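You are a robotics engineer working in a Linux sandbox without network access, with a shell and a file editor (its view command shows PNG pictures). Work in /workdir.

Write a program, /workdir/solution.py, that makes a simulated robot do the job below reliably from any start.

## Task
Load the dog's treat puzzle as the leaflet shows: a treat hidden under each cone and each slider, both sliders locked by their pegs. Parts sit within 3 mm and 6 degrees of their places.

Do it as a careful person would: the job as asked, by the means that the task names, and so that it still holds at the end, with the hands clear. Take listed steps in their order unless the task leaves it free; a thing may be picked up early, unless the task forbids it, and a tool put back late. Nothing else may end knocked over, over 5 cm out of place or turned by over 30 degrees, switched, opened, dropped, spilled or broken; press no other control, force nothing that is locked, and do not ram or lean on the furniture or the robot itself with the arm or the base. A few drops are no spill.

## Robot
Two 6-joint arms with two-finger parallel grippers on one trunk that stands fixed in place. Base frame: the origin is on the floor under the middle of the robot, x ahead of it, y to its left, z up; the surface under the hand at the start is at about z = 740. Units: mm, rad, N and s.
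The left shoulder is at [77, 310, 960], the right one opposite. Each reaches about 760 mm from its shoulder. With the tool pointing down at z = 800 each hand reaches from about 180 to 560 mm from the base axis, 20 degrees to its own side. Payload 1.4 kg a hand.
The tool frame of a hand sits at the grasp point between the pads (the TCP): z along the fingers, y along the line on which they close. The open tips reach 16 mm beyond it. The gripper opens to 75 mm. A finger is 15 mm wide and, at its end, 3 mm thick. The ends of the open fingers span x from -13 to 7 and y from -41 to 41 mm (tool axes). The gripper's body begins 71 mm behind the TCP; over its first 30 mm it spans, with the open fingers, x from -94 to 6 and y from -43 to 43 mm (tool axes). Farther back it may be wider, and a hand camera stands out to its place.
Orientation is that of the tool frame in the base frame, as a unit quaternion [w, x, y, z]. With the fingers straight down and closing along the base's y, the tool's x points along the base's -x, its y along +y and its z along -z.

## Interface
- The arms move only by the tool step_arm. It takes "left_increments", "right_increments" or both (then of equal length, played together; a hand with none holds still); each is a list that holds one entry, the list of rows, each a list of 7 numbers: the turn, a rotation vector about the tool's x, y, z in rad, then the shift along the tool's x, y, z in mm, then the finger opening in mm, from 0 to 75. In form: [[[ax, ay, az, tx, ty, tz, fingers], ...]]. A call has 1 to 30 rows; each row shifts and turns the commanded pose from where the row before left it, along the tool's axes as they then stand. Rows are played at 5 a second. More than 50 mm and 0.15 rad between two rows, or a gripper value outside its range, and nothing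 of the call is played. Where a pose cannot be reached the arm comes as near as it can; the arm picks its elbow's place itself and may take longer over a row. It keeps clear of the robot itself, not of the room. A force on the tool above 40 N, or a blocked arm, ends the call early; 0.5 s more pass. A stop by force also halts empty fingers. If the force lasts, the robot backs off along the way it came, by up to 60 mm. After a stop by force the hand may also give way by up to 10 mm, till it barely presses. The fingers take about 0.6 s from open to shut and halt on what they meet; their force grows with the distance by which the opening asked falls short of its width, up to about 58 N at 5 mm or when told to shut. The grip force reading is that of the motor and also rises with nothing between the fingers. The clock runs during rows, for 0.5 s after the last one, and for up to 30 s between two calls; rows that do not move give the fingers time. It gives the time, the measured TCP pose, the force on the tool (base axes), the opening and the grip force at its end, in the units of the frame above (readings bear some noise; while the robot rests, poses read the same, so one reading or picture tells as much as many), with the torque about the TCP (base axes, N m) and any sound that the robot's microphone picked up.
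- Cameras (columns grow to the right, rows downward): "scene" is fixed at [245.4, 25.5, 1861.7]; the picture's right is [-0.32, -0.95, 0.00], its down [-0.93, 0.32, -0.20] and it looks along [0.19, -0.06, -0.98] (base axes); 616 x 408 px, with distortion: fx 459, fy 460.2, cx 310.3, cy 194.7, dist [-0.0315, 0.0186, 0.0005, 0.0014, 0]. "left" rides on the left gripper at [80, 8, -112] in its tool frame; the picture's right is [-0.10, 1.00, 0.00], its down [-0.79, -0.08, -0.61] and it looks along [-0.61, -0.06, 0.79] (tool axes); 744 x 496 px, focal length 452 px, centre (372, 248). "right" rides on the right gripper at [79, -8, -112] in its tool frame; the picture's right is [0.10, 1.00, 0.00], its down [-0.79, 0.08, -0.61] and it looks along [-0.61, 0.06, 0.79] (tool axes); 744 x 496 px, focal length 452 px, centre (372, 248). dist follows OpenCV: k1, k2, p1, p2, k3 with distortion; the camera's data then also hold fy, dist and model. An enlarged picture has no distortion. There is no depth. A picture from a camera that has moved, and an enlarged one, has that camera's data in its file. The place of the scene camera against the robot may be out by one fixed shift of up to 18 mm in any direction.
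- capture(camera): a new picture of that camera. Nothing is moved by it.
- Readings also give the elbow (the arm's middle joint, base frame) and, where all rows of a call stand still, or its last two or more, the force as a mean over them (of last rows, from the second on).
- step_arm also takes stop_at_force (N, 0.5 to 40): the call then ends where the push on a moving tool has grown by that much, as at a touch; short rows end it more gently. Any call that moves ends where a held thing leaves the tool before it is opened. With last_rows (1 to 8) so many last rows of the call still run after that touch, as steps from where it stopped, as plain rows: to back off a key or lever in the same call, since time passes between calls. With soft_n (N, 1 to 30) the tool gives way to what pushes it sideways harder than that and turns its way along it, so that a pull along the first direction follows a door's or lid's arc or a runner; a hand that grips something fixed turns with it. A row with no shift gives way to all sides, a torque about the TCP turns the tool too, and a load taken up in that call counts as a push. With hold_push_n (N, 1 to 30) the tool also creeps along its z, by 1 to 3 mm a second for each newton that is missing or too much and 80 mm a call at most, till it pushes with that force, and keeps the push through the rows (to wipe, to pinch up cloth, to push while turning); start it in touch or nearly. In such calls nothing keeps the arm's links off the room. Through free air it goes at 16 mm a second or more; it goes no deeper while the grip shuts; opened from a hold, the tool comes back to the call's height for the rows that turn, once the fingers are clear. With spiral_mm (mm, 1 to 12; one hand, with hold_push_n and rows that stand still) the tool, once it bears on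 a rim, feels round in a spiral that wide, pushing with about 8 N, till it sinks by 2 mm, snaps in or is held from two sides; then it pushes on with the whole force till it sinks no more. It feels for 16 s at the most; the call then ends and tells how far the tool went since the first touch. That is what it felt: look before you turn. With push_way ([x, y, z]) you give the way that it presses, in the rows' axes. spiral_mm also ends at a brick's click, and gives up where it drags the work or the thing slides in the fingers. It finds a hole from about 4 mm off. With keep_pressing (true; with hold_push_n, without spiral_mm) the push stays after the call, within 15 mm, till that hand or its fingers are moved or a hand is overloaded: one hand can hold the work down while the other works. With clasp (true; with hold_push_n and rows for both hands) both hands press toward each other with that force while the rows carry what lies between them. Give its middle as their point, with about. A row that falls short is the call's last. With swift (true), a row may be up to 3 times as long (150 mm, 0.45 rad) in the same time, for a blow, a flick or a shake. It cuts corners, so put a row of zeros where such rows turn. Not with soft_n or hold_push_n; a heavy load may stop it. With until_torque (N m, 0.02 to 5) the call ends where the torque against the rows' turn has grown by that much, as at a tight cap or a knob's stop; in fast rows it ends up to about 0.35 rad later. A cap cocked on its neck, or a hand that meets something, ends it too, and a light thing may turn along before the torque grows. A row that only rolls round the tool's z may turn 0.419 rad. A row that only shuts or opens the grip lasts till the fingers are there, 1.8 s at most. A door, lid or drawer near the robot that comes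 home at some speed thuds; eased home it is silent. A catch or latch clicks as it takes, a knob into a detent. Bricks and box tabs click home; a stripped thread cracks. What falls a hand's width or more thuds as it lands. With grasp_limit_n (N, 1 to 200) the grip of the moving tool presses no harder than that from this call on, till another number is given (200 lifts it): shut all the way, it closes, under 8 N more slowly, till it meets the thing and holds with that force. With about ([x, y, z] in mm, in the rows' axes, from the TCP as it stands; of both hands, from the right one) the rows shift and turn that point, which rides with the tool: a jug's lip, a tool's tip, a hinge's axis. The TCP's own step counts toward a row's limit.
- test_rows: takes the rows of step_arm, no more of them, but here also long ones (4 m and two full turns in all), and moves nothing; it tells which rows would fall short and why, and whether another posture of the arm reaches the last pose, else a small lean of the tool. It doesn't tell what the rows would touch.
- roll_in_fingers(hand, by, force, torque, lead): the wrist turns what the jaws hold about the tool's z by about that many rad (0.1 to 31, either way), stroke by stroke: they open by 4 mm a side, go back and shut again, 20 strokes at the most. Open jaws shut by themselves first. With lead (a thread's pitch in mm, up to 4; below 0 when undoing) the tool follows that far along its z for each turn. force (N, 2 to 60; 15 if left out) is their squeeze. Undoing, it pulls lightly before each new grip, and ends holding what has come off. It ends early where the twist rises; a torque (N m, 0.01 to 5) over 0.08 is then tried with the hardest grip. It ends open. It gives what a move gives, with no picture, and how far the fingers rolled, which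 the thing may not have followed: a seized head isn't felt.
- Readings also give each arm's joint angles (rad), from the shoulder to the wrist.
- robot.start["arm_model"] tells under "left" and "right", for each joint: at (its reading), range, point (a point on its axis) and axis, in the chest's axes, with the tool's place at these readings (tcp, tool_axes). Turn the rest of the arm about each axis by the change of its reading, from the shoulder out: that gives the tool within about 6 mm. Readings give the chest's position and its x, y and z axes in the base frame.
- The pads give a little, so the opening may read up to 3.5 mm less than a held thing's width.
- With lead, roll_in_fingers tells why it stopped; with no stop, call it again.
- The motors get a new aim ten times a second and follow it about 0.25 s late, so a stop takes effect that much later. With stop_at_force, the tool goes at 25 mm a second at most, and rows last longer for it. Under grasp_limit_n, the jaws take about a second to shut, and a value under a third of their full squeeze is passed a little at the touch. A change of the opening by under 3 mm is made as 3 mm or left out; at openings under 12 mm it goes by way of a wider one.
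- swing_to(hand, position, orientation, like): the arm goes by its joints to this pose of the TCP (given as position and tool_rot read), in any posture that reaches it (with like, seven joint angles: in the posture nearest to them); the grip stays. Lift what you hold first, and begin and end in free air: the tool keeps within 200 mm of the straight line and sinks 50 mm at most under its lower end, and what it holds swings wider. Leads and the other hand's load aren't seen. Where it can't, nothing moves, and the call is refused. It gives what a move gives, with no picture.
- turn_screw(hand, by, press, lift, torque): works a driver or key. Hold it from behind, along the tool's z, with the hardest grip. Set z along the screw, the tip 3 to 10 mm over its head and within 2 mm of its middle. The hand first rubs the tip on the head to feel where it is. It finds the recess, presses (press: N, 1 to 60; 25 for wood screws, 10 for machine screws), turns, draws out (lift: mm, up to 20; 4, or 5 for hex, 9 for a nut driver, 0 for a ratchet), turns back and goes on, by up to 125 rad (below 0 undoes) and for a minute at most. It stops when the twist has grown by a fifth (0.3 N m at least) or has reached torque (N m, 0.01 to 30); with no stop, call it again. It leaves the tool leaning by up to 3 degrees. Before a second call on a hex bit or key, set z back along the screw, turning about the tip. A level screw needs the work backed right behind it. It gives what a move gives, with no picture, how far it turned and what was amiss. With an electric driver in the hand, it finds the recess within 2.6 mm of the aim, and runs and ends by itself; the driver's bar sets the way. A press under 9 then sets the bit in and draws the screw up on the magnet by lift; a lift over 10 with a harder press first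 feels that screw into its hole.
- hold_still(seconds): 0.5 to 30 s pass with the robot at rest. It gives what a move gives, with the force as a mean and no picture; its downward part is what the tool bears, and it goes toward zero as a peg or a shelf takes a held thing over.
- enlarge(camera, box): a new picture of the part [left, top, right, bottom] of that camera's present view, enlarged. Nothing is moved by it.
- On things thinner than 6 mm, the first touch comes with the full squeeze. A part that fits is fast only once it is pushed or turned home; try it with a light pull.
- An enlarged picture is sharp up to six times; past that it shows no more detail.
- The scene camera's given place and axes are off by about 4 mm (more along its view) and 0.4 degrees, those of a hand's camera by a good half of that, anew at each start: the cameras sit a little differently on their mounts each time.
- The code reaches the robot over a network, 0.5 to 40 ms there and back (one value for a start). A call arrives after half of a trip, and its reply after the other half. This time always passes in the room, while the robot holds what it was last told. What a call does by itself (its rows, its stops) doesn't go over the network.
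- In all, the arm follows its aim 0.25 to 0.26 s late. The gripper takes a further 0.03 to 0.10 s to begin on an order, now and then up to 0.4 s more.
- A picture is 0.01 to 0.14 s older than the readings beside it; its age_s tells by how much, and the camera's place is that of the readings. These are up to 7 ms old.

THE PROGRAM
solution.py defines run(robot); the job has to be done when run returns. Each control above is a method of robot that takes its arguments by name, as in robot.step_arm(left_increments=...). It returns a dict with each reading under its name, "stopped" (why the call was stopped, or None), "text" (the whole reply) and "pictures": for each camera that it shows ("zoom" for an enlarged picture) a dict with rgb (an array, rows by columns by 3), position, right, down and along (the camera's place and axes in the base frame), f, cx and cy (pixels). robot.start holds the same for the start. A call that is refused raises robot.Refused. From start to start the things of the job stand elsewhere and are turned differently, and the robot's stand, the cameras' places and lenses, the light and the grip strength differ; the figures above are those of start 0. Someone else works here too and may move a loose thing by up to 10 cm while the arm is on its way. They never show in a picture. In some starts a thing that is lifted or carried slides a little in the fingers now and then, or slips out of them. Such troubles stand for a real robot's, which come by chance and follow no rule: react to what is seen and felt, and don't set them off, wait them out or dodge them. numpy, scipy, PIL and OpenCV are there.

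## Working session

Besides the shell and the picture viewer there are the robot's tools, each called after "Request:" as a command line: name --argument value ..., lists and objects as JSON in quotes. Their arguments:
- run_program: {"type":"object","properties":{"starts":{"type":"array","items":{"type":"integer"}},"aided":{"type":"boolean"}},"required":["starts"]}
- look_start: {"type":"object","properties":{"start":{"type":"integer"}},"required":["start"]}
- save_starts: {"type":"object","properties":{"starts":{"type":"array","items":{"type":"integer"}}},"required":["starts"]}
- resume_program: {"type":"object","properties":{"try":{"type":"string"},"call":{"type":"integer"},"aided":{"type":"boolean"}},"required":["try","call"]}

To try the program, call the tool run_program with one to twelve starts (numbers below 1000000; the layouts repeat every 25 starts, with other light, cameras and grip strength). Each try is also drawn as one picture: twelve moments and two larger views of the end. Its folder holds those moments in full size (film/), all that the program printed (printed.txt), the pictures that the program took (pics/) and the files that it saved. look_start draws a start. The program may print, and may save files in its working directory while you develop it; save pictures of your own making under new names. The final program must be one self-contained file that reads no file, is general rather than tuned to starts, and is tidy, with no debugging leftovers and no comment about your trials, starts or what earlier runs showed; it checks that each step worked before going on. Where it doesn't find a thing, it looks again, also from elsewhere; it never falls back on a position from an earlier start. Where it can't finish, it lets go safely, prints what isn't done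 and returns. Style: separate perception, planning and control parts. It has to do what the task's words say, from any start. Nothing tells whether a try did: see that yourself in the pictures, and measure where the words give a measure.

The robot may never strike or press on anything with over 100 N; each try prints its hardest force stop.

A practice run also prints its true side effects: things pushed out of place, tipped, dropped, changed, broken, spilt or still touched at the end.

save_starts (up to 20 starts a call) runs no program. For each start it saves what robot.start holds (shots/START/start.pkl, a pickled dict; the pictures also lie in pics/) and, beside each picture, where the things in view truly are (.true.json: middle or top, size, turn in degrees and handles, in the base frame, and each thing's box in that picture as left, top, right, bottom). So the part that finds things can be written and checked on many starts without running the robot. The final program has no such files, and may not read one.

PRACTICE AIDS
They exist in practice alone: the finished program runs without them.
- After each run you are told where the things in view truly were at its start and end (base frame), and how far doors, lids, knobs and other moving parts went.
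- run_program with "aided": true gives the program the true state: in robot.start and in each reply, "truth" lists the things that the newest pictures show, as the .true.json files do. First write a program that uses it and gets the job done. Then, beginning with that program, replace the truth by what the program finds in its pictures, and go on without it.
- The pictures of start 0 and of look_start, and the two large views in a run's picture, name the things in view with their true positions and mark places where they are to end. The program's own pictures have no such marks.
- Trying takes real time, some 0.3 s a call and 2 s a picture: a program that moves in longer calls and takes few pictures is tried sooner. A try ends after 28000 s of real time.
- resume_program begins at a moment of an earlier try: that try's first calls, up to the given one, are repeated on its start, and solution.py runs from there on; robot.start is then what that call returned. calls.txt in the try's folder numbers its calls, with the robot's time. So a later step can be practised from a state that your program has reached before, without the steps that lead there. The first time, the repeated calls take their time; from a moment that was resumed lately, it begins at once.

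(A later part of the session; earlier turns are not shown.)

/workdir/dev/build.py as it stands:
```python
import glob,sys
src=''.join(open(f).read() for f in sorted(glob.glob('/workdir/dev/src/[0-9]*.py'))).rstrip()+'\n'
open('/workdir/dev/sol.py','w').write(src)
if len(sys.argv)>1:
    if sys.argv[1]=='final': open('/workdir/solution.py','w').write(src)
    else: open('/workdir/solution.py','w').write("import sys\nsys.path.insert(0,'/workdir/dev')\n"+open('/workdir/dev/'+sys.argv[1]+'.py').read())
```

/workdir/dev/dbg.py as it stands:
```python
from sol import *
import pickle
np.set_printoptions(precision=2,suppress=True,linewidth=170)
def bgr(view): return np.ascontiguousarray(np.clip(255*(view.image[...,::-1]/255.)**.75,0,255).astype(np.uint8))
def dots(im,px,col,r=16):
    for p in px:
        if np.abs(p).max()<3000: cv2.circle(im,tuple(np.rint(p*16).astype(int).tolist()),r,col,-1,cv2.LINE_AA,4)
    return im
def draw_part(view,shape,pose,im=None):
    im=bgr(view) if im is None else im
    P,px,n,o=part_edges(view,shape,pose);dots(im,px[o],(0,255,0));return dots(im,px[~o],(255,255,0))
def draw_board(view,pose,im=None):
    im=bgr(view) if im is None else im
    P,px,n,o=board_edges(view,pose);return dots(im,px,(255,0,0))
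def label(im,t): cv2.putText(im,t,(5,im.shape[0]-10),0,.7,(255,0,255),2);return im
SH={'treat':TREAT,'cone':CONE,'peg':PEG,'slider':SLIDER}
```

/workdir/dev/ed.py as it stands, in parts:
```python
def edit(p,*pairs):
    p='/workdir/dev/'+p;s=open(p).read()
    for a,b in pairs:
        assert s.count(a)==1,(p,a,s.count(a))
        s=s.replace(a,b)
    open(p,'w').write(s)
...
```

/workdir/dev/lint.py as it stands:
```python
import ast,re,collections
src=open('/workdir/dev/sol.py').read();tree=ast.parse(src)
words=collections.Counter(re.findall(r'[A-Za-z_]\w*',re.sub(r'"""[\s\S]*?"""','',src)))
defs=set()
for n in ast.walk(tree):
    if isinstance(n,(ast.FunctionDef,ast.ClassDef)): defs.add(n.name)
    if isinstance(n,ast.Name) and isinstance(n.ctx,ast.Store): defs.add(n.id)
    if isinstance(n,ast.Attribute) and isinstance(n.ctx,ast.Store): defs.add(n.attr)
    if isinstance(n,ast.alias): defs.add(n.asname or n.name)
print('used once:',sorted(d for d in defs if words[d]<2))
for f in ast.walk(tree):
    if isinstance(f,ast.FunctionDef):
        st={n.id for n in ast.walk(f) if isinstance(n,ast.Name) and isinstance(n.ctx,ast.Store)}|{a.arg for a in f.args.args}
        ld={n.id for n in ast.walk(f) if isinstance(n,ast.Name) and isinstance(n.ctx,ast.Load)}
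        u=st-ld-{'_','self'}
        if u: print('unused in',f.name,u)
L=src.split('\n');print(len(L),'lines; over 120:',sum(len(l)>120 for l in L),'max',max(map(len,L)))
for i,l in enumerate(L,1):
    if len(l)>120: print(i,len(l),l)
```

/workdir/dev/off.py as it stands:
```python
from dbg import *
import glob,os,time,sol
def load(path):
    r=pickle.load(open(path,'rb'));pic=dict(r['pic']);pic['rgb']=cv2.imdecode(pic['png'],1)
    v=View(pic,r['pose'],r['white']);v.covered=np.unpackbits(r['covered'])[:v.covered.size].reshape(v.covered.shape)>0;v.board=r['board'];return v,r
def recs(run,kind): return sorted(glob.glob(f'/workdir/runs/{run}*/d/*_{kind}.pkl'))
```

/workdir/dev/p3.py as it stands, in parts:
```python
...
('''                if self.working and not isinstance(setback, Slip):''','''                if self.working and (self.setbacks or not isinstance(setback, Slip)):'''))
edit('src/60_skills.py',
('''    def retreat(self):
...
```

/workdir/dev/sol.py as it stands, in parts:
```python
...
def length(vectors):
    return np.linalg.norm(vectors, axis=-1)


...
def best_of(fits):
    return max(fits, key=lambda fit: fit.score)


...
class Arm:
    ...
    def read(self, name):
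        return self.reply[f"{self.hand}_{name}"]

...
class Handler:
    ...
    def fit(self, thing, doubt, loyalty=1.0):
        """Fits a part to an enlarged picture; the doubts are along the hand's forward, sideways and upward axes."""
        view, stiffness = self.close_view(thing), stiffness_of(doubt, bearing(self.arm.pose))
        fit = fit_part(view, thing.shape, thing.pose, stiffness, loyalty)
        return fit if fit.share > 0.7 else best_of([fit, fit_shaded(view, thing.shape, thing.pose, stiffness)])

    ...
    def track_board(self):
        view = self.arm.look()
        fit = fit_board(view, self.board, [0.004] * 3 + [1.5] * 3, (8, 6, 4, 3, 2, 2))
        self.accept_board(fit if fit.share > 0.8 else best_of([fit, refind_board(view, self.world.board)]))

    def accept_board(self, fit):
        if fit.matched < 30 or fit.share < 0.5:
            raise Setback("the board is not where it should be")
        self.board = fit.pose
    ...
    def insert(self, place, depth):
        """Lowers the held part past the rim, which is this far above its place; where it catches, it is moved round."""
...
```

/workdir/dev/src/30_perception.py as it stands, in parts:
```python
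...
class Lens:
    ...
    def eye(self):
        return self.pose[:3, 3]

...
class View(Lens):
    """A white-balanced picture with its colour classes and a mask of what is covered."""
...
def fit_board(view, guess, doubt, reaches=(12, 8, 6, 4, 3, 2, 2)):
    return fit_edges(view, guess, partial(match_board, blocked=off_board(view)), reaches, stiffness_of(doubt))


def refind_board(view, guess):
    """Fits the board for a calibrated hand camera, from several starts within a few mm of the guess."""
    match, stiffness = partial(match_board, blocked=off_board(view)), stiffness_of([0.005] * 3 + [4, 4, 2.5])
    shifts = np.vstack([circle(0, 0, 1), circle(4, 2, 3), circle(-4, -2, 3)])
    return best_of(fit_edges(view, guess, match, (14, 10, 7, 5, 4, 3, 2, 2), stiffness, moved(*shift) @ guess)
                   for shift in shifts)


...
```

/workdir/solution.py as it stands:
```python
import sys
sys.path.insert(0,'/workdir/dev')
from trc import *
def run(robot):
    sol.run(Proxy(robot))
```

View /tmp/m.png

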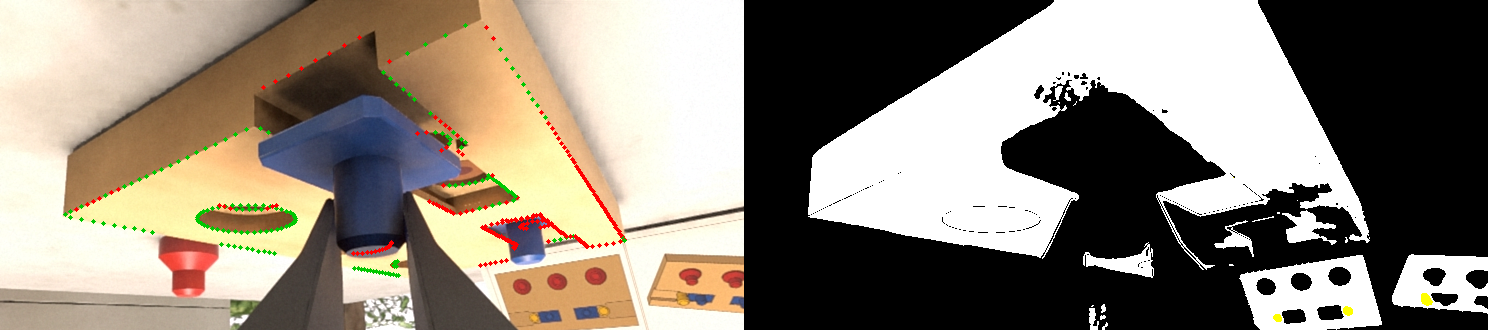

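```bash
cd /workdir/dev; cp sol.py /tmp/sol_old.py; sed -i 's/(hue > 46) \& (hue < 105) \& (np.abs/(hue > 46) \& (hue < 125) \& (np.abs/' src/30_perception.py; python3 build.py e2; cat > /tmp/t4.py <<'EOF'
import sys; sys.path.insert(0,'/workdir/dev'); sys.path.insert(0,'/tmp')
from off import *
import sol_old,re
rows=[]
for run in sorted(glob.glob('/workdir/runs/06[456]_*')):
    L=[(int(m[2])/max(int(m[3]),30),int(m[1])) for m in re.finditer(r'\[(\d+)\]  fit board (\d+)/(\d+)',open(run+'/log.txt').read())]
    best={}
    for s,n in L: best[n]=max(best.get(n,0),s)
    k=0
    for n,s in sorted(best.items(),key=lambda x:x[1]):
        p=f'{run}/d/{n:04d}_board.pkl'
        if not os.path.exists(p) or k>=4: continue
        v,r=load(p)
        if v.eye[2]>1200 or r['doubt'][3]>2: continue
        k+=1
        pic=dict(r['pic']);pic['rgb']=cv2.imdecode(pic['png'],1)
        vo=sol_old.View(pic,r['pose'],r['white']);vo.covered=v.covered
        a=sol_old.fit_board(vo,r['guess'],r['doubt'],(8,6,4,3,2,2));b=fit_board(v,r['guess'],r['doubt'],(8,6,4,3,2,2))
        rows.append((a.share,b.share,length((a.pose-b.pose)[:3,3]),p[14:]))
rows.sort()
for r in rows[:16]: print('%.2f -> %.2f  moved %.2f %s'%r)
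R=np.array([r[:3] for r in rows]);print(len(R),'worse',(R[:,1]<R[:,0]-0.01).sum(),'better',(R[:,1]>R[:,0]+0.01).sum(),'max move',R[:,2].max())
EOF
python3 /tmp/t4.py
```

```text
0.16 -> 0.16  moved 0.00 065_start92/d/0122_board.pkl
0.17 -> 0.17  moved 0.00 066_start1008/d/0101_board.pkl
0.18 -> 0.18  moved 0.00 066_start1002/d/0187_board.pkl
0.19 -> 0.19  moved 0.00 066_start1002/d/0196_board.pkl
0.23 -> 0.23  moved 0.00 066_start1008/d/0259_board.pkl
0.24 -> 0.24  moved 0.00 066_start1004/d/0252_board.pkl
0.25 -> 0.25  moved 0.00 065_start92/d/0142_board.pkl
0.27 -> 0.27  moved 0.00 065_start90/d/0125_board.pkl
0.27 -> 0.27  moved 0.00 064_start71/d/0332_board.pkl
0.27 -> 0.27  moved 0.00 064_start63/d/0363_board.pkl
0.29 -> 0.29  moved 0.00 064_start63/d/0356_board.pkl
0.30 -> 0.30  moved 0.00 066_start1001/d/0403_board.pkl
0.30 -> 0.30  moved 0.00 064_start70/d/0345_board.pkl
0.30 -> 0.30  moved 0.00 064_start67/d/0097_board.pkl
0.31 -> 0.31  moved 0.00 065_start89/d/0291_board.pkl
0.32 -> 0.32  moved 0.00 066_start1004/d/0229_board.pkl
144 worse 0 better 1 max move 0.13897895691031242
```

```bash
cd /workdir/dev; cat > /tmp/t5.py <<'EOF'
import sys; sys.path.insert(0,'/workdir/dev')
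from off import *
import re
for n in (392,403):
    v,r=load(f'/workdir/runs/066_start1003/d/{n:04d}_refind.pkl');f=refind_board(v,r['guess']);print(n,f.matched,f.expected)
# lowest accepted shares
S=[]
for run in sorted(glob.glob('/workdir/runs/06[456]_*')+glob.glob('/workdir/runs/059_*')):
    best={}
    for m in re.finditer(r'\[(\d+)\]  (?:fit|refind) board (\d+)/(\d+)',open(run+'/log.txt').read()):
        n=int(m[1]);best[n]=max(best.get(n,(0,0)),(int(m[2])/max(int(m[3]),30),int(m[2])))
    S+=[(round(s[0],2),s[1],run[14:],n) for n,s in best.items()]
S.sort();print(len(S));print(S[:14])
EOF
python3 /tmp/t5.py
```

```text
392 178 397
403 196 395
4393
[(0.38, 151, '066_start1003', 392), (0.5, 196, '066_start1003', 403), (0.57, 70, '066_start1003', 523), (0.57, 96, '066_start1003', 356), (0.57, 200, '066_start1003', 389), (0.58, 87, '066_start1003', 530), (0.59, 75, '066_start1003', 526), (0.59, 77, '066_start1003', 653), (0.6, 102, '066_start1010', 453), (0.6, 122, '066_start1007', 421), (0.61, 75, '064_start64', 699), (0.61, 105, '059_start48', 493), (0.61, 150, '066_start1010', 387), (0.61, 152, '066_start1010', 390)]
```

```bash
cd /workdir/dev; cat > /tmp/e1.py <<'EOF'
import sys; sys.path.insert(0,'/workdir/dev')
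from ed import edit
edit('src/60_skills.py',
('''        self.accept_board(fit if fit.share > 0.8 else best_of([fit, refind_board(view, self.world.board)]))

    def accept_board(self, fit):
        if fit.matched < 30 or fit.share < 0.5:
''','''        self.accept_board(fit if fit.share > 0.8 else best_of([fit, refind_board(view, self.world.board)]), 0.35)

    def accept_board(self, fit, least_share=0.5):
        if fit.matched < 30 or fit.share < least_share:
'''))
EOF
python3 /tmp/e1.py && python3 build.py e2 && python3 lint.py; sed -n 466,520p ../runs/066_start1003/log.txt | grep -v "step \|seated" | cut -c1-260 | head -30; cp sol.py final_067.py
```

```text
used once: ['run']
unused in edges {'_eye'}
2493 lines; over 120: 0 max 120
[405]   TEXT stopped in row 16 (left hand): the held thing left the tool; the commanded pose is now the measured one
[405] SETBACK the left arm's move ended early (stopped in row 16 (left hand): the held thing left the tool; the commanded pose is now the measured one)
[414] SURVEY board [ 486.98 -110.87] -3.8 [('s', 378, 166), ('p', 561, 339), ('p', 704, -212), ('c', 597, 266), ('c', 542, 117), ('c', 453, -317)] placed t[ 1.7 -0.5] t[0.4 0.3] t[0.4 0.2] t[ 0.5 -1. ] t[-0.2  0.3] s[-0.1  0.3]
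[414] TRANSFER ('right', 'slider', array([377.98, 166.45, 740.  ]), 'tilt', 25, 'slider 1', np.float64(0.25))
[415] PICK
[418]  slide [ 0.    0.    0.    2.95 -0.67  3.56] 0.91
[419]  fit slider 204/240 [ 0.   -0.21  7.18  0.95  1.1  -1.38] at [381.88 166.88 742.18]
[421]  fit slider 219/236 [ 0.01  0.26  0.04 -0.85 -1.34  0.71] at [381.02 165.54 742.89]
[423]  fit slider 196/227 [ 0.03  0.01  0.11  0.1   0.24 -0.33] at [381.13 165.78 742.55]
[426]  fit slider 152/183 [ 0.16 -0.1  -0.4   0.59  0.5   0.8 ] at [381.42 167.28 766.62]
[426]   held [10.61 -0.04 32.04] ax [-0.42 -0.   -0.91] on board [-123.93  270.47   26.62] axis [-0.02 -0.15] yaw 46.9
[426] PLACE
[428]  refind board 299/333 [-0.27 -0.37 -0.29  0.98 -2.98  1.82]
[429]  fit slider 157/183 [ 0.01 -0.09  0.2  -0.26 -0.02  0.21] at [356.4  -51.61 823.11]
[429]   held [10.75 -0.07 31.74] ax [-0.42 -0.   -0.91] on board [-135.16   52.26   82.42] axis [ 0.22 -0.43] yaw 0.9
[429] ALIGN
[431]  fit board 244/294 [-0.02 -0.04  0.09 -1.23  0.43  0.23]
[432]  fit slider 169/183 [ 0.02  0.07 -0.09  0.25  0.04 -0.19] at [358.13 -54.03 781.93]
[432]   held [10.61 -0.01 32.02] ax [-0.42 -0.   -0.91] on board [-132.17   49.99   41.09] axis [ 0.16 -0.07] yaw -0.2
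[432] INSERT
[432] ALIGN
[434]  fit board 226/273 [-0.08 -0.02  0.18 -0.73  1.34  0.09]
[435]  fit slider 168/183 [ 0.03 -0.08  0.02  0.04 -0.    0.01] at [356.71 -53.45 777.89]
[435]   held [10.57 -0.   32.03] ax [-0.42 -0.   -0.91] on board [-132.66   49.57   37.08] axis [ 0.09 -0.14] yaw -0.3
[436] SEAT
[438]  fit board 185/234 [-0.05  0.14 -0.19 -0.31 -1.09 -0.6 ]
[438]  refind board 185/235 [-0.41 -0.27 -0.21 -1.3  -2.3   1.52]
[439]  fit slider 157/182 [ 0.09 -0.21 -0.13 -0.1   0.11  0.13] at [354.43 -52.81 762.41]
[439]   held [10.61  0.09 31.86] ax [-0.42 -0.   -0.91] on board [-135.08   50.8    21.94] axis [-0.04 -0.18] yaw -0.3
[440] SLIDE
```

```bash
cd /workdir/dev; python3 build.py final; cmp sol.py ../solution.py && wc -l ../solution.py; grep -n -E "open\(|pickle|import |imwrite|truth|print\(" ../solution.py; grep -n "#" ../solution.py | cut -c1-110; ls ../runs | sed 's/.*start//' | sort -n | uniq | awk '$1>=1000' | tr '\n' ' '
```

```text
2492 ../solution.py
6:import copy
7:import itertools
8:from collections import Counter
9:from contextlib import suppress
10:from dataclasses import dataclass
11:from functools import partial
13:import cv2
14:import numpy as np
15:from scipy.ndimage import binary_fill_holes
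16:from scipy.optimize import least_squares, linear_sum_assignment
17:from scipy.spatial import ConvexHull
18:from scipy.spatial.transform import Rotation
2473:                print(f"Looking again: {setback}.")
2488:        print("Not done: " + "; ".join(undone) + "." if undone else "The puzzle is loaded.")
36:# ---------------------------------------------------------------- geometry
137:# ---------------------------------------------------------------- models: the robot
236:# ---------------------------------------------------------------- models: the puzzle
468:# ---------------------------------------------------------------- perception: pictures
596:# ---------------------------------------------------------------- perception: fitting edges
899:# ---------------------------------------------------------------- perception: finding things
1092:# ---------------------------------------------------------------- perception: where the hands truly are
1155:# ---------------------------------------------------------------- planning
1708:# ---------------------------------------------------------------- control: one arm
1839:# ---------------------------------------------------------------- control: picking and placing
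2246:# ---------------------------------------------------------------- control: the job
1000 1001 1002 1003 1004 1005 1006 1007 1008 1009 1010 1011 
```

Request:
run_program --starts '[24,2012,2013,2014,2015,2016,2017,2018,2019,2020,2022,2023]'

```text
start 24: the program ran to its end; ended at 1035 s after 763 calls; force stops 0; side effects: none; picture: runs/067_start24/film.png
truly, at the start (base frame, mm): puzzle board middle [520.0, -163.0, 756.0], turned 164.0 degrees; round dog treat middle [533.0, 159.0, 746.0], turned 84.0 degrees; round dog treat middle [459.0, 105.0, 746.0], turned -61.0 degrees; round dog treat middle [514.0, 293.0, 746.0], turned 4.0 degrees; round dog treat middle [501.0, -393.0, 746.0], turned -57.0 degrees; round dog treat middle [522.0, -488.0, 746.0], turned 98.0 degrees; puzzle cone middle [492.0, 31.0, 764.0], turned -102.0 degrees; puzzle cone middle [680.0, 93.0, 764.0], turned 90.0 degrees; puzzle cone middle [441.0, -509.0, 764.0], turned 101.0 degrees; puzzle slider middle [588.0, 71.0, 756.0], turned -1.0 degrees; locking peg middle [622.0, 170.0, 765.0], turned 97.0 degrees; puzzle slider middle [607.0, -442.0, 756.0], turned -3.0 degrees; locking peg middle [652.0, -369.0, 765.0], turned -123.0 degrees
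truly, at the end (base frame, mm): puzzle board middle [520.0, -163.0, 756.0], turned 164.0 degrees; puzzle cone middle [625.0, -142.0, 786.0], turned -88.0 degrees; puzzle cone middle [441.0, -89.0, 786.0], turned 175.0 degrees; puzzle cone middle [534.0, -116.0, 786.0], turned 95.0 degrees; puzzle slider middle [460.0, -198.0, 778.0], turned 164.0 degrees; locking peg middle [420.0, -187.0, 773.0], turned 61.0 degrees; puzzle slider middle [552.0, -224.0, 778.0], turned -16.0 degrees; locking peg middle [592.0, -235.0, 773.0], turned -49.0 degrees
The puzzle is loaded.

start 2012: the program ran to its end; ended at 862 s after 611 calls; force stops 0; side effects: none; picture: runs/067_start2012/film.png
truly, at the start (base frame, mm): puzzle board middle [504.0, -181.0, 756.0], turned 162.0 degrees; round dog treat middle [426.0, 129.0, 746.0], turned 75.0 degrees; round dog treat middle [417.0, 202.0, 746.0], turned 32.0 degrees; round dog treat middle [587.0, 305.0, 746.0], turned -118.0 degrees; round dog treat middle [495.0, -380.0, 746.0], turned -135.0 degrees; round dog treat middle [280.0, -322.0, 746.0], turned 164.0 degrees; puzzle cone middle [561.0, 17.0, 764.0], turned -68.0 degrees; puzzle cone middle [495.0, 106.0, 764.0], turned -65.0 degrees; puzzle cone middle [491.0, -488.0, 764.0], turned -69.0 degrees; puzzle slider middle [711.0, 88.0, 756.0], turned -65.0 degrees; locking peg middle [607.0, 122.0, 765.0], turned -25.0 degrees; puzzle slider middle [661.0, -394.0, 756.0], turned -171.0 degrees; locking peg middle [569.0, -428.0, 765.0], turned 6.0 degrees
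truly, at the end (base frame, mm): puzzle board middle [504.0, -181.0, 756.0], turned 162.0 degrees; puzzle cone middle [610.0, -163.0, 786.0], turned -20.0 degrees; puzzle cone middle [428.0, -104.0, 786.0], turned -113.0 degrees; puzzle cone middle [519.0, -133.0, 786.0], turned -86.0 degrees; puzzle slider middle [443.0, -214.0, 778.0], turned 162.0 degrees; locking peg middle [403.0, -201.0, 773.0], turned -43.0 degrees; puzzle slider middle [533.0, -244.0, 778.0], turned 162.0 degrees; locking peg middle [574.0, -256.0, 773.0], turned 29.0 degrees
Looking again: the slider has shifted in the fingers.
Looking again: the right arm's move ended early (stopped in row 7 (right hand): the held thing left the tool; the commanded pose is now the measured one).
The puzzle is loaded.

start 2013: the program ran to its end; ended at 923 s after 633 calls; force stops 0; side effects: none; picture: runs/067_start2013/film.png
truly, at the start (base frame, mm): puzzle board middle [425.0, -189.0, 756.0], turned -176.0 degrees; round dog treat middle [371.0, 18.0, 746.0], turned -103.0 degrees; round dog treat middle [432.0, -29.0, 746.0], turned -23.0 degrees; round dog treat middle [366.0, 179.0, 746.0], turned 31.0 degrees; round dog treat middle [343.0, -361.0, 746.0], turned 4.0 degrees; round dog treat middle [367.0, -459.0, 746.0], turned 76.0 degrees; puzzle cone middle [491.0, 37.0, 764.0], turned -112.0 degrees; puzzle cone middle [510.0, 132.0, 764.0], turned -85.0 degrees; puzzle cone middle [477.0, -460.0, 764.0], turned 155.0 degrees; puzzle slider middle [609.0, 0.0, 756.0], turned 117.0 degrees; locking peg middle [611.0, 88.0, 765.0], turned 69.0 degrees; puzzle slider middle [593.0, -539.0, 756.0], turned -79.0 degrees; locking peg middle [578.0, -384.0, 765.0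], turned -176.0 degrees
truly, at the end (base frame, mm): puzzle board middle [425.0, -189.0, 756.0], turned -176.0 degrees; round dog treat middle [420.0, -138.0, 754.0], turned -90.0 degrees; puzzle cone middle [422.0, -139.0, 786.0], turned -69.0 degrees; puzzle cone middle [326.0, -145.0, 786.0], turned -41.0 degrees; puzzle cone middle [517.0, -132.0, 786.0], turned -151.0 degrees; puzzle slider middle [381.0, -242.0, 778.0], turned -176.0 degrees; locking peg middle [339.0, -245.0, 773.0], turned 23.0 degrees; puzzle slider middle [478.0, -235.0, 778.0], turned 2.0 degrees; locking peg middle [518.0, -231.0, 773.0], turned -123.0 degrees
Looking again: the treat is not where it should be.
The puzzle is loaded.

start 2014: the program ran to its end; ended at 1001 s after 665 calls; force stops 0; side effects: none; picture: runs/067_start2014/film.png
truly, at the start (base frame, mm): puzzle board middle [455.0, -148.0, 756.0], turned 16.0 degrees; round dog treat middle [367.0, 71.0, 746.0], turned -33.0 degrees; round dog treat middle [451.0, 75.0, 746.0], turned -116.0 degrees; round dog treat middle [481.0, 232.0, 746.0], turned -105.0 degrees; round dog treat middle [395.0, -406.0, 746.0], turned -121.0 degrees; round dog treat middle [475.0, -460.0, 746.0], turned -138.0 degrees; puzzle cone middle [520.0, 50.0, 764.0], turned 172.0 degrees; puzzle cone middle [565.0, 127.0, 764.0], turned -20.0 degrees; puzzle cone middle [696.0, -497.0, 764.0], turned 3.0 degrees; puzzle slider middle [651.0, 49.0, 756.0], turned 81.0 degrees; locking peg middle [733.0, 190.0, 765.0], turned -118.0 degrees; puzzle slider middle [722.0, -376.0, 756.0], turned 29.0 degrees; locking peg middle [447.0, -352.0, 765.0], turned 13.0 degrees
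truly, at the end (base frame, mm): puzzle board middle [455.0, -148.0, 756.0], turned 16.0 degrees; round dog treat middle [469.0, -197.0, 754.0], turned -105.0 degrees; puzzle cone middle [560.0, -171.0, 786.0], turned -162.0 degrees; puzzle cone middle [378.0, -223.0, 786.0], turned -4.0 degrees; puzzle cone middle [468.0, -197.0, 786.0], turned 139.0 degrees; puzzle slider middle [396.0, -114.0, 778.0], turned 16.0 degrees; locking peg middle [529.0, -76.0, 773.0], turned -75.0 degrees; puzzle slider middle [489.0, -87.0, 778.0], turned 16.0 degrees; locking peg middle [356.0, -125.0, 773.0], turned 29.0 degrees
Looking again: the left arm's move ended early (stopped in row 5 (left hand): the held thing left the tool; the commanded pose is now the measured one).
The puzzle is loaded.

start 2015: the program ran to its end; ended at 700 s after 542 calls; force stops 0; side effects: none; picture: runs/067_start2015/film.png
truly, at the start (base frame, mm): puzzle board middle [505.0, -49.0, 756.0], turned 3.0 degrees; round dog treat middle [365.0, 161.0, 746.0], turned -166.0 degrees; round dog treat middle [410.0, 222.0, 746.0], turned -111.0 degrees; round dog treat middle [312.0, 151.0, 746.0], turned -80.0 degrees; round dog treat middle [461.0, -277.0, 746.0], turned -19.0 degrees; round dog treat middle [539.0, -381.0, 746.0], turned 137.0 degrees; puzzle cone middle [490.0, 160.0, 764.0], turned -55.0 degrees; puzzle cone middle [513.0, 292.0, 764.0], turned 47.0 degrees; puzzle cone middle [608.0, -442.0, 764.0], turned -121.0 degrees; puzzle slider middle [636.0, 162.0, 756.0], turned 6.0 degrees; locking peg middle [649.0, 264.0, 765.0], turned 20.0 degrees; puzzle slider middle [646.0, -228.0, 756.0], turned -62.0 degrees; locking peg middle [561.0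, -260.0, 765.0], turned -3.0 degrees
truly, at the end (base frame, mm): puzzle board middle [505.0, -49.0, 756.0], turned 3.0 degrees; puzzle cone middle [414.0, -104.0, 786.0], turned -102.0 degrees; puzzle cone middle [508.0, -100.0, 786.0], turned 10.0 degrees; puzzle cone middle [603.0, -95.0, 786.0], turned -100.0 degrees; puzzle slider middle [551.0, 3.0, 778.0], turned 4.0 degrees; locking peg middle [593.0, 5.0, 773.0], turned -7.0 degrees; puzzle slider middle [456.0, -1.0, 778.0], turned 3.0 degrees; locking peg middle [413.0, -4.0, 773.0], turned -1.0 degrees
The puzzle is loaded.

start 2016: the program ran to its end; ended at 861 s after 656 calls; force stops 0; side effects: none; picture: runs/067_start2016/film.png
truly, at the start (base frame, mm): puzzle board middle [533.0, -160.0, 756.0], turned 174.0 degrees; round dog treat middle [307.0, -56.0, 746.0], turned 160.0 degrees; round dog treat middle [376.0, 188.0, 746.0], turned -74.0 degrees; round dog treat middle [590.0, 175.0, 746.0], turned 146.0 degrees; round dog treat middle [328.0, -358.0, 746.0], turned -149.0 degrees; round dog treat middle [389.0, -358.0, 746.0], turned -94.0 degrees; puzzle cone middle [565.0, 17.0, 764.0], turned -152.0 degrees; puzzle cone middle [493.0, 145.0, 764.0], turned 57.0 degrees; puzzle cone middle [440.0, -447.0, 764.0], turned -19.0 degrees; puzzle slider middle [680.0, 15.0, 756.0], turned 155.0 degrees; locking peg middle [669.0, 141.0, 765.0], turned 82.0 degrees; puzzle slider middle [572.0, -339.0, 756.0], turned 23.0 degrees; locking peg middle [481.0, -356.0, 765.0], turned -108.0 degrees
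truly, at the end (base frame, mm): puzzle board middle [533.0, -160.0, 756.0], turned 174.0 degrees; puzzle cone middle [633.0, -120.0, 786.0], turned -159.0 degrees; puzzle cone middle [444.0, -100.0, 786.0], turned 0.0 degrees; puzzle cone middle [539.0, -110.0, 786.0], turned -35.0 degrees; puzzle slider middle [480.0, -205.0, 778.0], turned -6.0 degrees; locking peg middle [438.0, -199.0, 773.0], turned 36.0 degrees; puzzle slider middle [575.0, -215.0, 778.0], turned -6.0 degrees; locking peg middle [617.0, -219.0, 773.0], turned -74.0 degrees
The puzzle is loaded.

start 2017: the program ran to its end; ended at 863 s after 615 calls; force stops 0; side effects: none; picture: runs/067_start2017/film.png
truly, at the start (base frame, mm): puzzle board middle [498.0, -145.0, 756.0], turned 21.0 degrees; round dog treat middle [265.0, 14.0, 746.0], turned -35.0 degrees; round dog treat middle [368.0, 100.0, 746.0], turned -90.0 degrees; round dog treat middle [301.0, 243.0, 746.0], turned 86.0 degrees; round dog treat middle [460.0, -332.0, 746.0], turned 168.0 degrees; round dog treat middle [347.0, -508.0, 746.0], turned -30.0 degrees; puzzle cone middle [513.0, 57.0, 764.0], turned -113.0 degrees; puzzle cone middle [503.0, 143.0, 764.0], turned -179.0 degrees; puzzle cone middle [535.0, -480.0, 764.0], turned -47.0 degrees; puzzle slider middle [605.0, 56.0, 756.0], turned -162.0 degrees; locking peg middle [584.0, 151.0, 765.0], turned -5.0 degrees; puzzle slider middle [659.0, -398.0, 756.0], turned 23.0 degrees; locking peg middle [498.0, -390.0, 765.0], turned -118.0 degrees
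truly, at the end (base frame, mm): puzzle board middle [498.0, -145.0, 756.0], turned 21.0 degrees; round dog treat middle [429.0, -227.0, 754.0], turned -172.0 degrees; puzzle cone middle [516.0, -191.0, 786.0], turned -93.0 degrees; puzzle cone middle [606.0, -158.0, 786.0], turned 106.0 degrees; puzzle cone middle [427.0, -226.0, 786.0], turned -26.0 degrees; puzzle slider middle [436.0, -115.0, 778.0], turned -159.0 degrees; locking peg middle [397.0, -131.0, 773.0], turned 15.0 degrees; puzzle slider middle [525.0, -82.0, 778.0], turned 21.0 degrees; locking peg middle [565.0, -67.0, 773.0], turned -68.0 degrees
Looking again: the right arm's move ended early (stopped in row 5 (right hand): the held thing left the tool; the commanded pose is now the measured one).
The puzzle is loaded.

start 2018: the program ran to its end; ended at 846 s after 635 calls; force stops 0; side effects: none; picture: runs/067_start2018/film.png
truly, at the start (base frame, mm): puzzle board middle [499.0, -245.0, 756.0], turned -6.0 degrees; round dog treat middle [393.0, -87.0, 746.0], turned -134.0 degrees; round dog treat middle [263.0, -7.0, 746.0], turned -170.0 degrees; round dog treat middle [483.0, 86.0, 746.0], turned 123.0 degrees; round dog treat middle [495.0, -399.0, 746.0], turned 28.0 degrees; round dog treat middle [456.0, -490.0, 746.0], turned 133.0 degrees; puzzle cone middle [512.0, 27.0, 764.0], turned -90.0 degrees; puzzle cone middle [614.0, 99.0, 764.0], turned -173.0 degrees; puzzle cone middle [526.0, -521.0, 764.0], turned 18.0 degrees; puzzle slider middle [566.0, -55.0, 756.0], turned 37.0 degrees; locking peg middle [510.0, 175.0, 765.0], turned -105.0 degrees; puzzle slider middle [617.0, -442.0, 756.0], turned -105.0 degrees; locking peg middle [554.0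, -409.0, 765.0], turned -77.0 degrees; flower block middle [365.0, 765.0, 749.0], turned -90.0 degrees
truly, at the end (base frame, mm): puzzle board middle [499.0, -245.0, 756.0], turned -6.0 degrees; puzzle cone middle [588.0, -305.0, 786.0], turned -96.0 degrees; puzzle cone middle [494.0, -295.0, 786.0], turned -58.0 degrees; puzzle cone middle [399.0, -285.0, 786.0], turned 112.0 degrees; puzzle slider middle [552.0, -199.0, 778.0], turned -6.0 degrees; locking peg middle [416.0, -185.0, 773.0], turned -151.0 degrees; puzzle slider middle [457.0, -190.0, 778.0], turned 174.0 degrees; locking peg middle [595.0, -205.0, 773.0], turned -54.0 degrees; flower block middle [365.0, 765.0, 749.0], turned -90.0 degrees
The puzzle is loaded.

start 2019: the program ran to its end; ended at 1249 s after 909 calls; force stops 0; side effects: none; picture: runs/067_start2019/film.png
truly, at the start (base frame, mm): puzzle board middle [439.0, -213.0, 756.0], turned -174.0 degrees; round dog treat middle [377.0, 14.0, 746.0], turned -103.0 degrees; round dog treat middle [446.0, 60.0, 746.0], turned -112.0 degrees; round dog treat middle [373.0, 88.0, 746.0], turned -44.0 degrees; round dog treat middle [446.0, -441.0, 746.0], turned -53.0 degrees; round dog treat middle [520.0, -545.0, 746.0], turned -139.0 degrees; puzzle cone middle [536.0, -24.0, 764.0], turned -118.0 degrees; puzzle cone middle [533.0, 141.0, 764.0], turned -86.0 degrees; puzzle cone middle [626.0, -581.0, 764.0], turned -146.0 degrees; puzzle slider middle [640.0, -6.0, 756.0], turned -17.0 degrees; locking peg middle [785.0, 97.0, 765.0], turned 70.0 degrees; puzzle slider middle [631.0, -417.0, 756.0], turned 111.0 degrees; locking peg middle [552.0, -425.0, 765.0], turned 179.0 degrees; flower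 block middle [415.0, 765.0, 749.0], turned -90.0 degrees
truly, at the end (base frame, mm): puzzle board middle [439.0, -213.0, 756.0], turned -174.0 degrees; round dog treat middle [434.0, -163.0, 754.0], turned -95.0 degrees; puzzle cone middle [528.0, -154.0, 786.0], turned -82.0 degrees; puzzle cone middle [339.0, -171.0, 786.0], turned -70.0 degrees; puzzle cone middle [433.0, -164.0, 786.0], turned -29.0 degrees; puzzle slider middle [396.0, -267.0, 778.0], turned -173.0 degrees; locking peg middle [354.0, -271.0, 773.0], turned -114.0 degrees; puzzle slider middle [492.0, -258.0, 778.0], turned -176.0 degrees; locking peg middle [533.0, -253.0, 773.0], turned -135.0 degrees; flower block middle [415.0, 765.0, 749.0], turned -90.0 degrees
Looking again: the treat is not where it should be.
The puzzle is loaded.

start 2020: the program ran to its end; ended at 928 s after 659 calls; force stops 0; side effects: none; picture: runs/067_start2020/film.png
truly, at the start (base frame, mm): puzzle board middle [517.0, -208.0, 756.0], turned 86.0 degrees; round dog treat middle [330.0, -50.0, 746.0], turned -13.0 degrees; round dog treat middle [506.0, 108.0, 746.0], turned -71.0 degrees; round dog treat middle [344.0, 55.0, 746.0], turned -106.0 degrees; round dog treat middle [343.0, -330.0, 746.0], turned -20.0 degrees; round dog treat middle [357.0, -465.0, 746.0], turned -128.0 degrees; puzzle cone middle [553.0, 18.0, 764.0], turned -137.0 degrees; puzzle cone middle [592.0, 122.0, 764.0], turned 14.0 degrees; puzzle cone middle [477.0, -487.0, 764.0], turned 146.0 degrees; puzzle slider middle [680.0, 69.0, 756.0], turned -179.0 degrees; locking peg middle [535.0, 197.0, 765.0], turned -100.0 degrees; puzzle slider middle [608.0, -474.0, 756.0], turned 7.0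 degrees; locking peg middle [475.0, -410.0, 765.0], turned 152.0 degrees; flower block middle [415.0, 765.0, 749.0], turned -90.0 degrees
truly, at the end (base frame, mm): puzzle board middle [517.0, -208.0, 756.0], turned 86.0 degrees; puzzle cone middle [573.0, -116.0, 786.0], turned 170.0 degrees; puzzle cone middle [566.0, -212.0, 786.0], turned -130.0 degrees; puzzle cone middle [560.0, -306.0, 786.0], turned 113.0 degrees; puzzle slider middle [464.0, -253.0, 778.0], turned 88.0 degrees; locking peg middle [473.0, -116.0, 773.0], turned -153.0 degrees; puzzle slider middle [470.0, -158.0, 778.0], turned 87.0 degrees; locking peg middle [461.0, -295.0, 773.0], turned -61.0 degrees
The puzzle is loaded.

start 2022: the program ran to its end; ended at 773 s after 572 calls; force stops 0; side effects: none; picture: runs/067_start2022/film.png
truly, at the start (base frame, mm): puzzle board middle [469.0, -55.0, 756.0], turned -178.0 degrees; round dog treat middle [375.0, 163.0, 746.0], turned 105.0 degrees; round dog treat middle [545.0, 251.0, 746.0], turned 81.0 degrees; round dog treat middle [452.0, 286.0, 746.0], turned -5.0 degrees; round dog treat middle [360.0, -219.0, 746.0], turned -17.0 degrees; round dog treat middle [362.0, -275.0, 746.0], turned 169.0 degrees; puzzle cone middle [505.0, 121.0, 764.0], turned -111.0 degrees; puzzle cone middle [549.0, 357.0, 764.0], turned -111.0 degrees; puzzle cone middle [465.0, -290.0, 764.0], turned -148.0 degrees; puzzle slider middle [606.0, 104.0, 756.0], turned 32.0 degrees; locking peg middle [607.0, 196.0, 765.0], turned -168.0 degrees; puzzle slider middle [606.0, -273.0, 756.0], turned -91.0 degrees; locking peg middle [517.0, -217.0, 765.0], turned -13.0 degrees
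truly, at the end (base frame, mm): puzzle board middle [469.0, -55.0, 756.0], turned -178.0 degrees; round dog treat middle [562.0, -1.0, 754.0], turned 24.0 degrees; puzzle cone middle [468.0, -5.0, 786.0], turned -39.0 degrees; puzzle cone middle [373.0, -8.0, 786.0], turned -50.0 degrees; puzzle cone middle [563.0, -2.0, 786.0], turned -156.0 degrees; puzzle slider middle [423.0, -107.0, 778.0], turned 2.0 degrees; locking peg middle [381.0, -108.0, 773.0], turned -137.0 degrees; puzzle slider middle [518.0, -103.0, 778.0], turned 2.0 degrees; locking peg middle [560.0, -102.0, 773.0], turned -52.0 degrees
Looking again: the treat is not where it should be.
The puzzle is loaded.

start 2023: the program ran to its end; ended at 913 s after 685 calls; force stops 0; side effects: none; picture: runs/067_start2023/film.png
truly, at the start (base frame, mm): puzzle board middle [527.0, -97.0, 756.0], turned -167.0 degrees; round dog treat middle [344.0, 80.0, 746.0], turned -164.0 degrees; round dog treat middle [349.0, 150.0, 746.0], turned 107.0 degrees; round dog treat middle [373.0, 234.0, 746.0], turned -5.0 degrees; round dog treat middle [268.0, -176.0, 746.0], turned -130.0 degrees; round dog treat middle [444.0, -273.0, 746.0], turned 62.0 degrees; puzzle cone middle [513.0, 97.0, 764.0], turned 170.0 degrees; puzzle cone middle [474.0, 225.0, 764.0], turned 160.0 degrees; puzzle cone middle [490.0, -458.0, 764.0], turned -84.0 degrees; puzzle slider middle [557.0, 186.0, 756.0], turned 145.0 degrees; locking peg middle [661.0, 113.0, 765.0], turned -3.0 degrees; puzzle slider middle [624.0, -369.0, 756.0], turned 69.0 degrees; locking peg middle [615.0, -296.0, 765.0], turned 157.0 degrees
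truly, at the end (base frame, mm): puzzle board middle [527.0, -97.0, 756.0], turned -167.0 degrees; round dog treat middle [608.0, -26.0, 754.0], turned 14.0 degrees; puzzle cone middle [609.0, -27.0, 786.0], turned 162.0 degrees; puzzle cone middle [424.0, -70.0, 786.0], turned 112.0 degrees; puzzle cone middle [515.0, -48.0, 786.0], turned -51.0 degrees; puzzle slider middle [586.0, -135.0, 778.0], turned 12.0 degrees; locking peg middle [450.0, -166.0, 773.0], turned -11.0 degrees; puzzle slider middle [491.0, -157.0, 778.0], turned 12.0 degrees; locking peg middle [625.0, -126.0, 773.0], turned -161.0 degrees
The puzzle is loaded.
```

```bash
cd /workdir/dev; cat > /tmp/chk.py <<'EOF'
import numpy as np
# start: board(x,y,yaw), cones, sliders(x,y,yaw), pegs, treats that show at the end
E={24:((520,-163,164),[(625,-142),(441,-89),(534,-116)],[(460,-198,164),(552,-224,-16)],[(420,-187),(592,-235)],[]),
2012:((504,-181,162),[(610,-163),(428,-104),(519,-133)],[(443,-214,162),(533,-244,162)],[(403,-201),(574,-256)],[]),
2013:((425,-189,-176),[(422,-139),(326,-145),(517,-132)],[(381,-242,-176),(478,-235,2)],[(339,-245),(518,-231)],[(420,-138)]),
2014:((455,-148,16),[(560,-171),(378,-223),(468,-197)],[(396,-114,16),(489,-87,16)],[(529,-76),(356,-125)],[(469,-197)]),
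2015:((505,-49,3),[(414,-104),(508,-100),(603,-95)],[(551,3,4),(456,-1,3)],[(593,5),(413,-4)],[]),
2016:((533,-160,174),[(633,-120),(444,-100),(539,-110)],[(480,-205,-6),(575,-215,-6)],[(438,-199),(617,-219)],[]),
2017:((498,-145,21),[(516,-191),(606,-158),(427,-226)],[(436,-115,-159),(525,-82,21)],[(397,-131),(565,-67)],[(429,-227)]),
2018:((499,-245,-6),[(588,-305),(494,-295),(399,-285)],[(552,-199,-6),(457,-190,174)],[(416,-185),(595,-205)],[]),
2019:((439,-213,-174),[(528,-154),(339,-171),(433,-164)],[(396,-267,-173),(492,-258,-176)],[(354,-271),(533,-253)],[(434,-163)]),
2020:((517,-208,86),[(573,-116),(566,-212),(560,-306)],[(464,-253,88),(470,-158,87)],[(473,-116),(461,-295)],[]),
2022:((469,-55,-178),[(468,-5),(373,-8),(563,-2)],[(423,-107,2),(518,-103,2)],[(381,-108),(560,-102)],[(562,-1)]),
2023:((527,-97,-167),[(609,-27),(424,-70),(515,-48)],[(586,-135,12),(491,-157,12)],[(450,-166),(625,-126)],[(608,-26)])}
H=[[(-95,-50),(0,-50),(95,-50)],[(-48,50),(48,50)],[(-90,50),(90,50)],[(-95,-50),(0,-50),(95,-50),(-48,50),(48,50)]]
for s,(b,*G) in E.items():
    a=np.radians(b[2]);R=np.array([[np.cos(a),np.sin(a)],[-np.sin(a),np.cos(a)]]);o=[]
    for g,h in zip(G,H):
        o.append([round(float(np.linalg.norm(np.array(h)-R@(np.array(p[:2])-b[:2]),axis=1).min()),1) for p in g])
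    print(s,'cones',o[0],'sliders',o[1],'turn',[(p[2]-b[2]+90)%180-90 for p in G[1]],'pegs',o[2],'treat',o[3])
EOF
python3 /tmp/chk.py; ls ../runs/067_start24/pics | wc -l; ls ../runs/067_start24/pics | tail -6; cat ../runs/067_start24/printed.txt; tail -3 ../runs/067_start24/calls.txt
```

```text
24 cones [0.9, 1.5, 1.1] sliders [0.2, 0.5] turn [0, 0] pegs [0.8, 1.1] treat []
2012 cones [0.3, 1.1, 0.6] sliders [0.3, 1.3] turn [0, 0] pegs [0.3, 0.4] treat []
2013 cones [0.5, 1.1, 0.9] sliders [0.5, 1.7] turn [0, -2] pegs [0.3, 1.6] treat [1.9]
2014 cones [1.1, 0.9, 1.2] sliders [1.2, 1.7] turn [0, 0] pegs [1.5, 1.3] treat [1.0]
2015 cones [1.3, 1.1, 1.2] sliders [0.8, 1.7] turn [1, 0] pegs [1.0, 0.5] treat []
2016 cones [0.4, 0.4, 0.8] sliders [0.3, 0.6] turn [0, 0] pegs [1.3, 0.3] treat []
2017 cones [0.7, 1.4, 0.4] sliders [0.9, 0.9] turn [0, 0] pegs [1.0, 1.3] treat [2.2]
2018 cones [0.4, 0.4, 0.4] sliders [1.3, 0.6] turn [0, 0] pegs [1.5, 1.3] treat []
2019 cones [0.7, 2.2, 1.1] sliders [0.9, 0.3] turn [1, -2] pegs [1.3, 0.8] treat [0.4]
2020 cones [0.9, 1.0, 0.4] sliders [0.6, 1.4] turn [2, 1] pegs [1.3, 0.7] treat []
2022 cones [0.7, 0.8, 0.9] sliders [0.4, 0.8] turn [0, 0] pegs [0.2, 0.7] treat [0.7]
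2023 cones [0.7, 0.9, 0.8] sliders [1.0, 0.7] turn [-1, -1] pegs [0.6, 1.1] treat [1.0]
870
813_zoom.json
813_zoom.png
814_zoom.json
814_zoom.png
815_zoom.json
815_zoom.png
The puzzle is loaded.
761 1034.6 s enlarge
762 1034.6 s enlarge
763 1034.6 s enlarge
```

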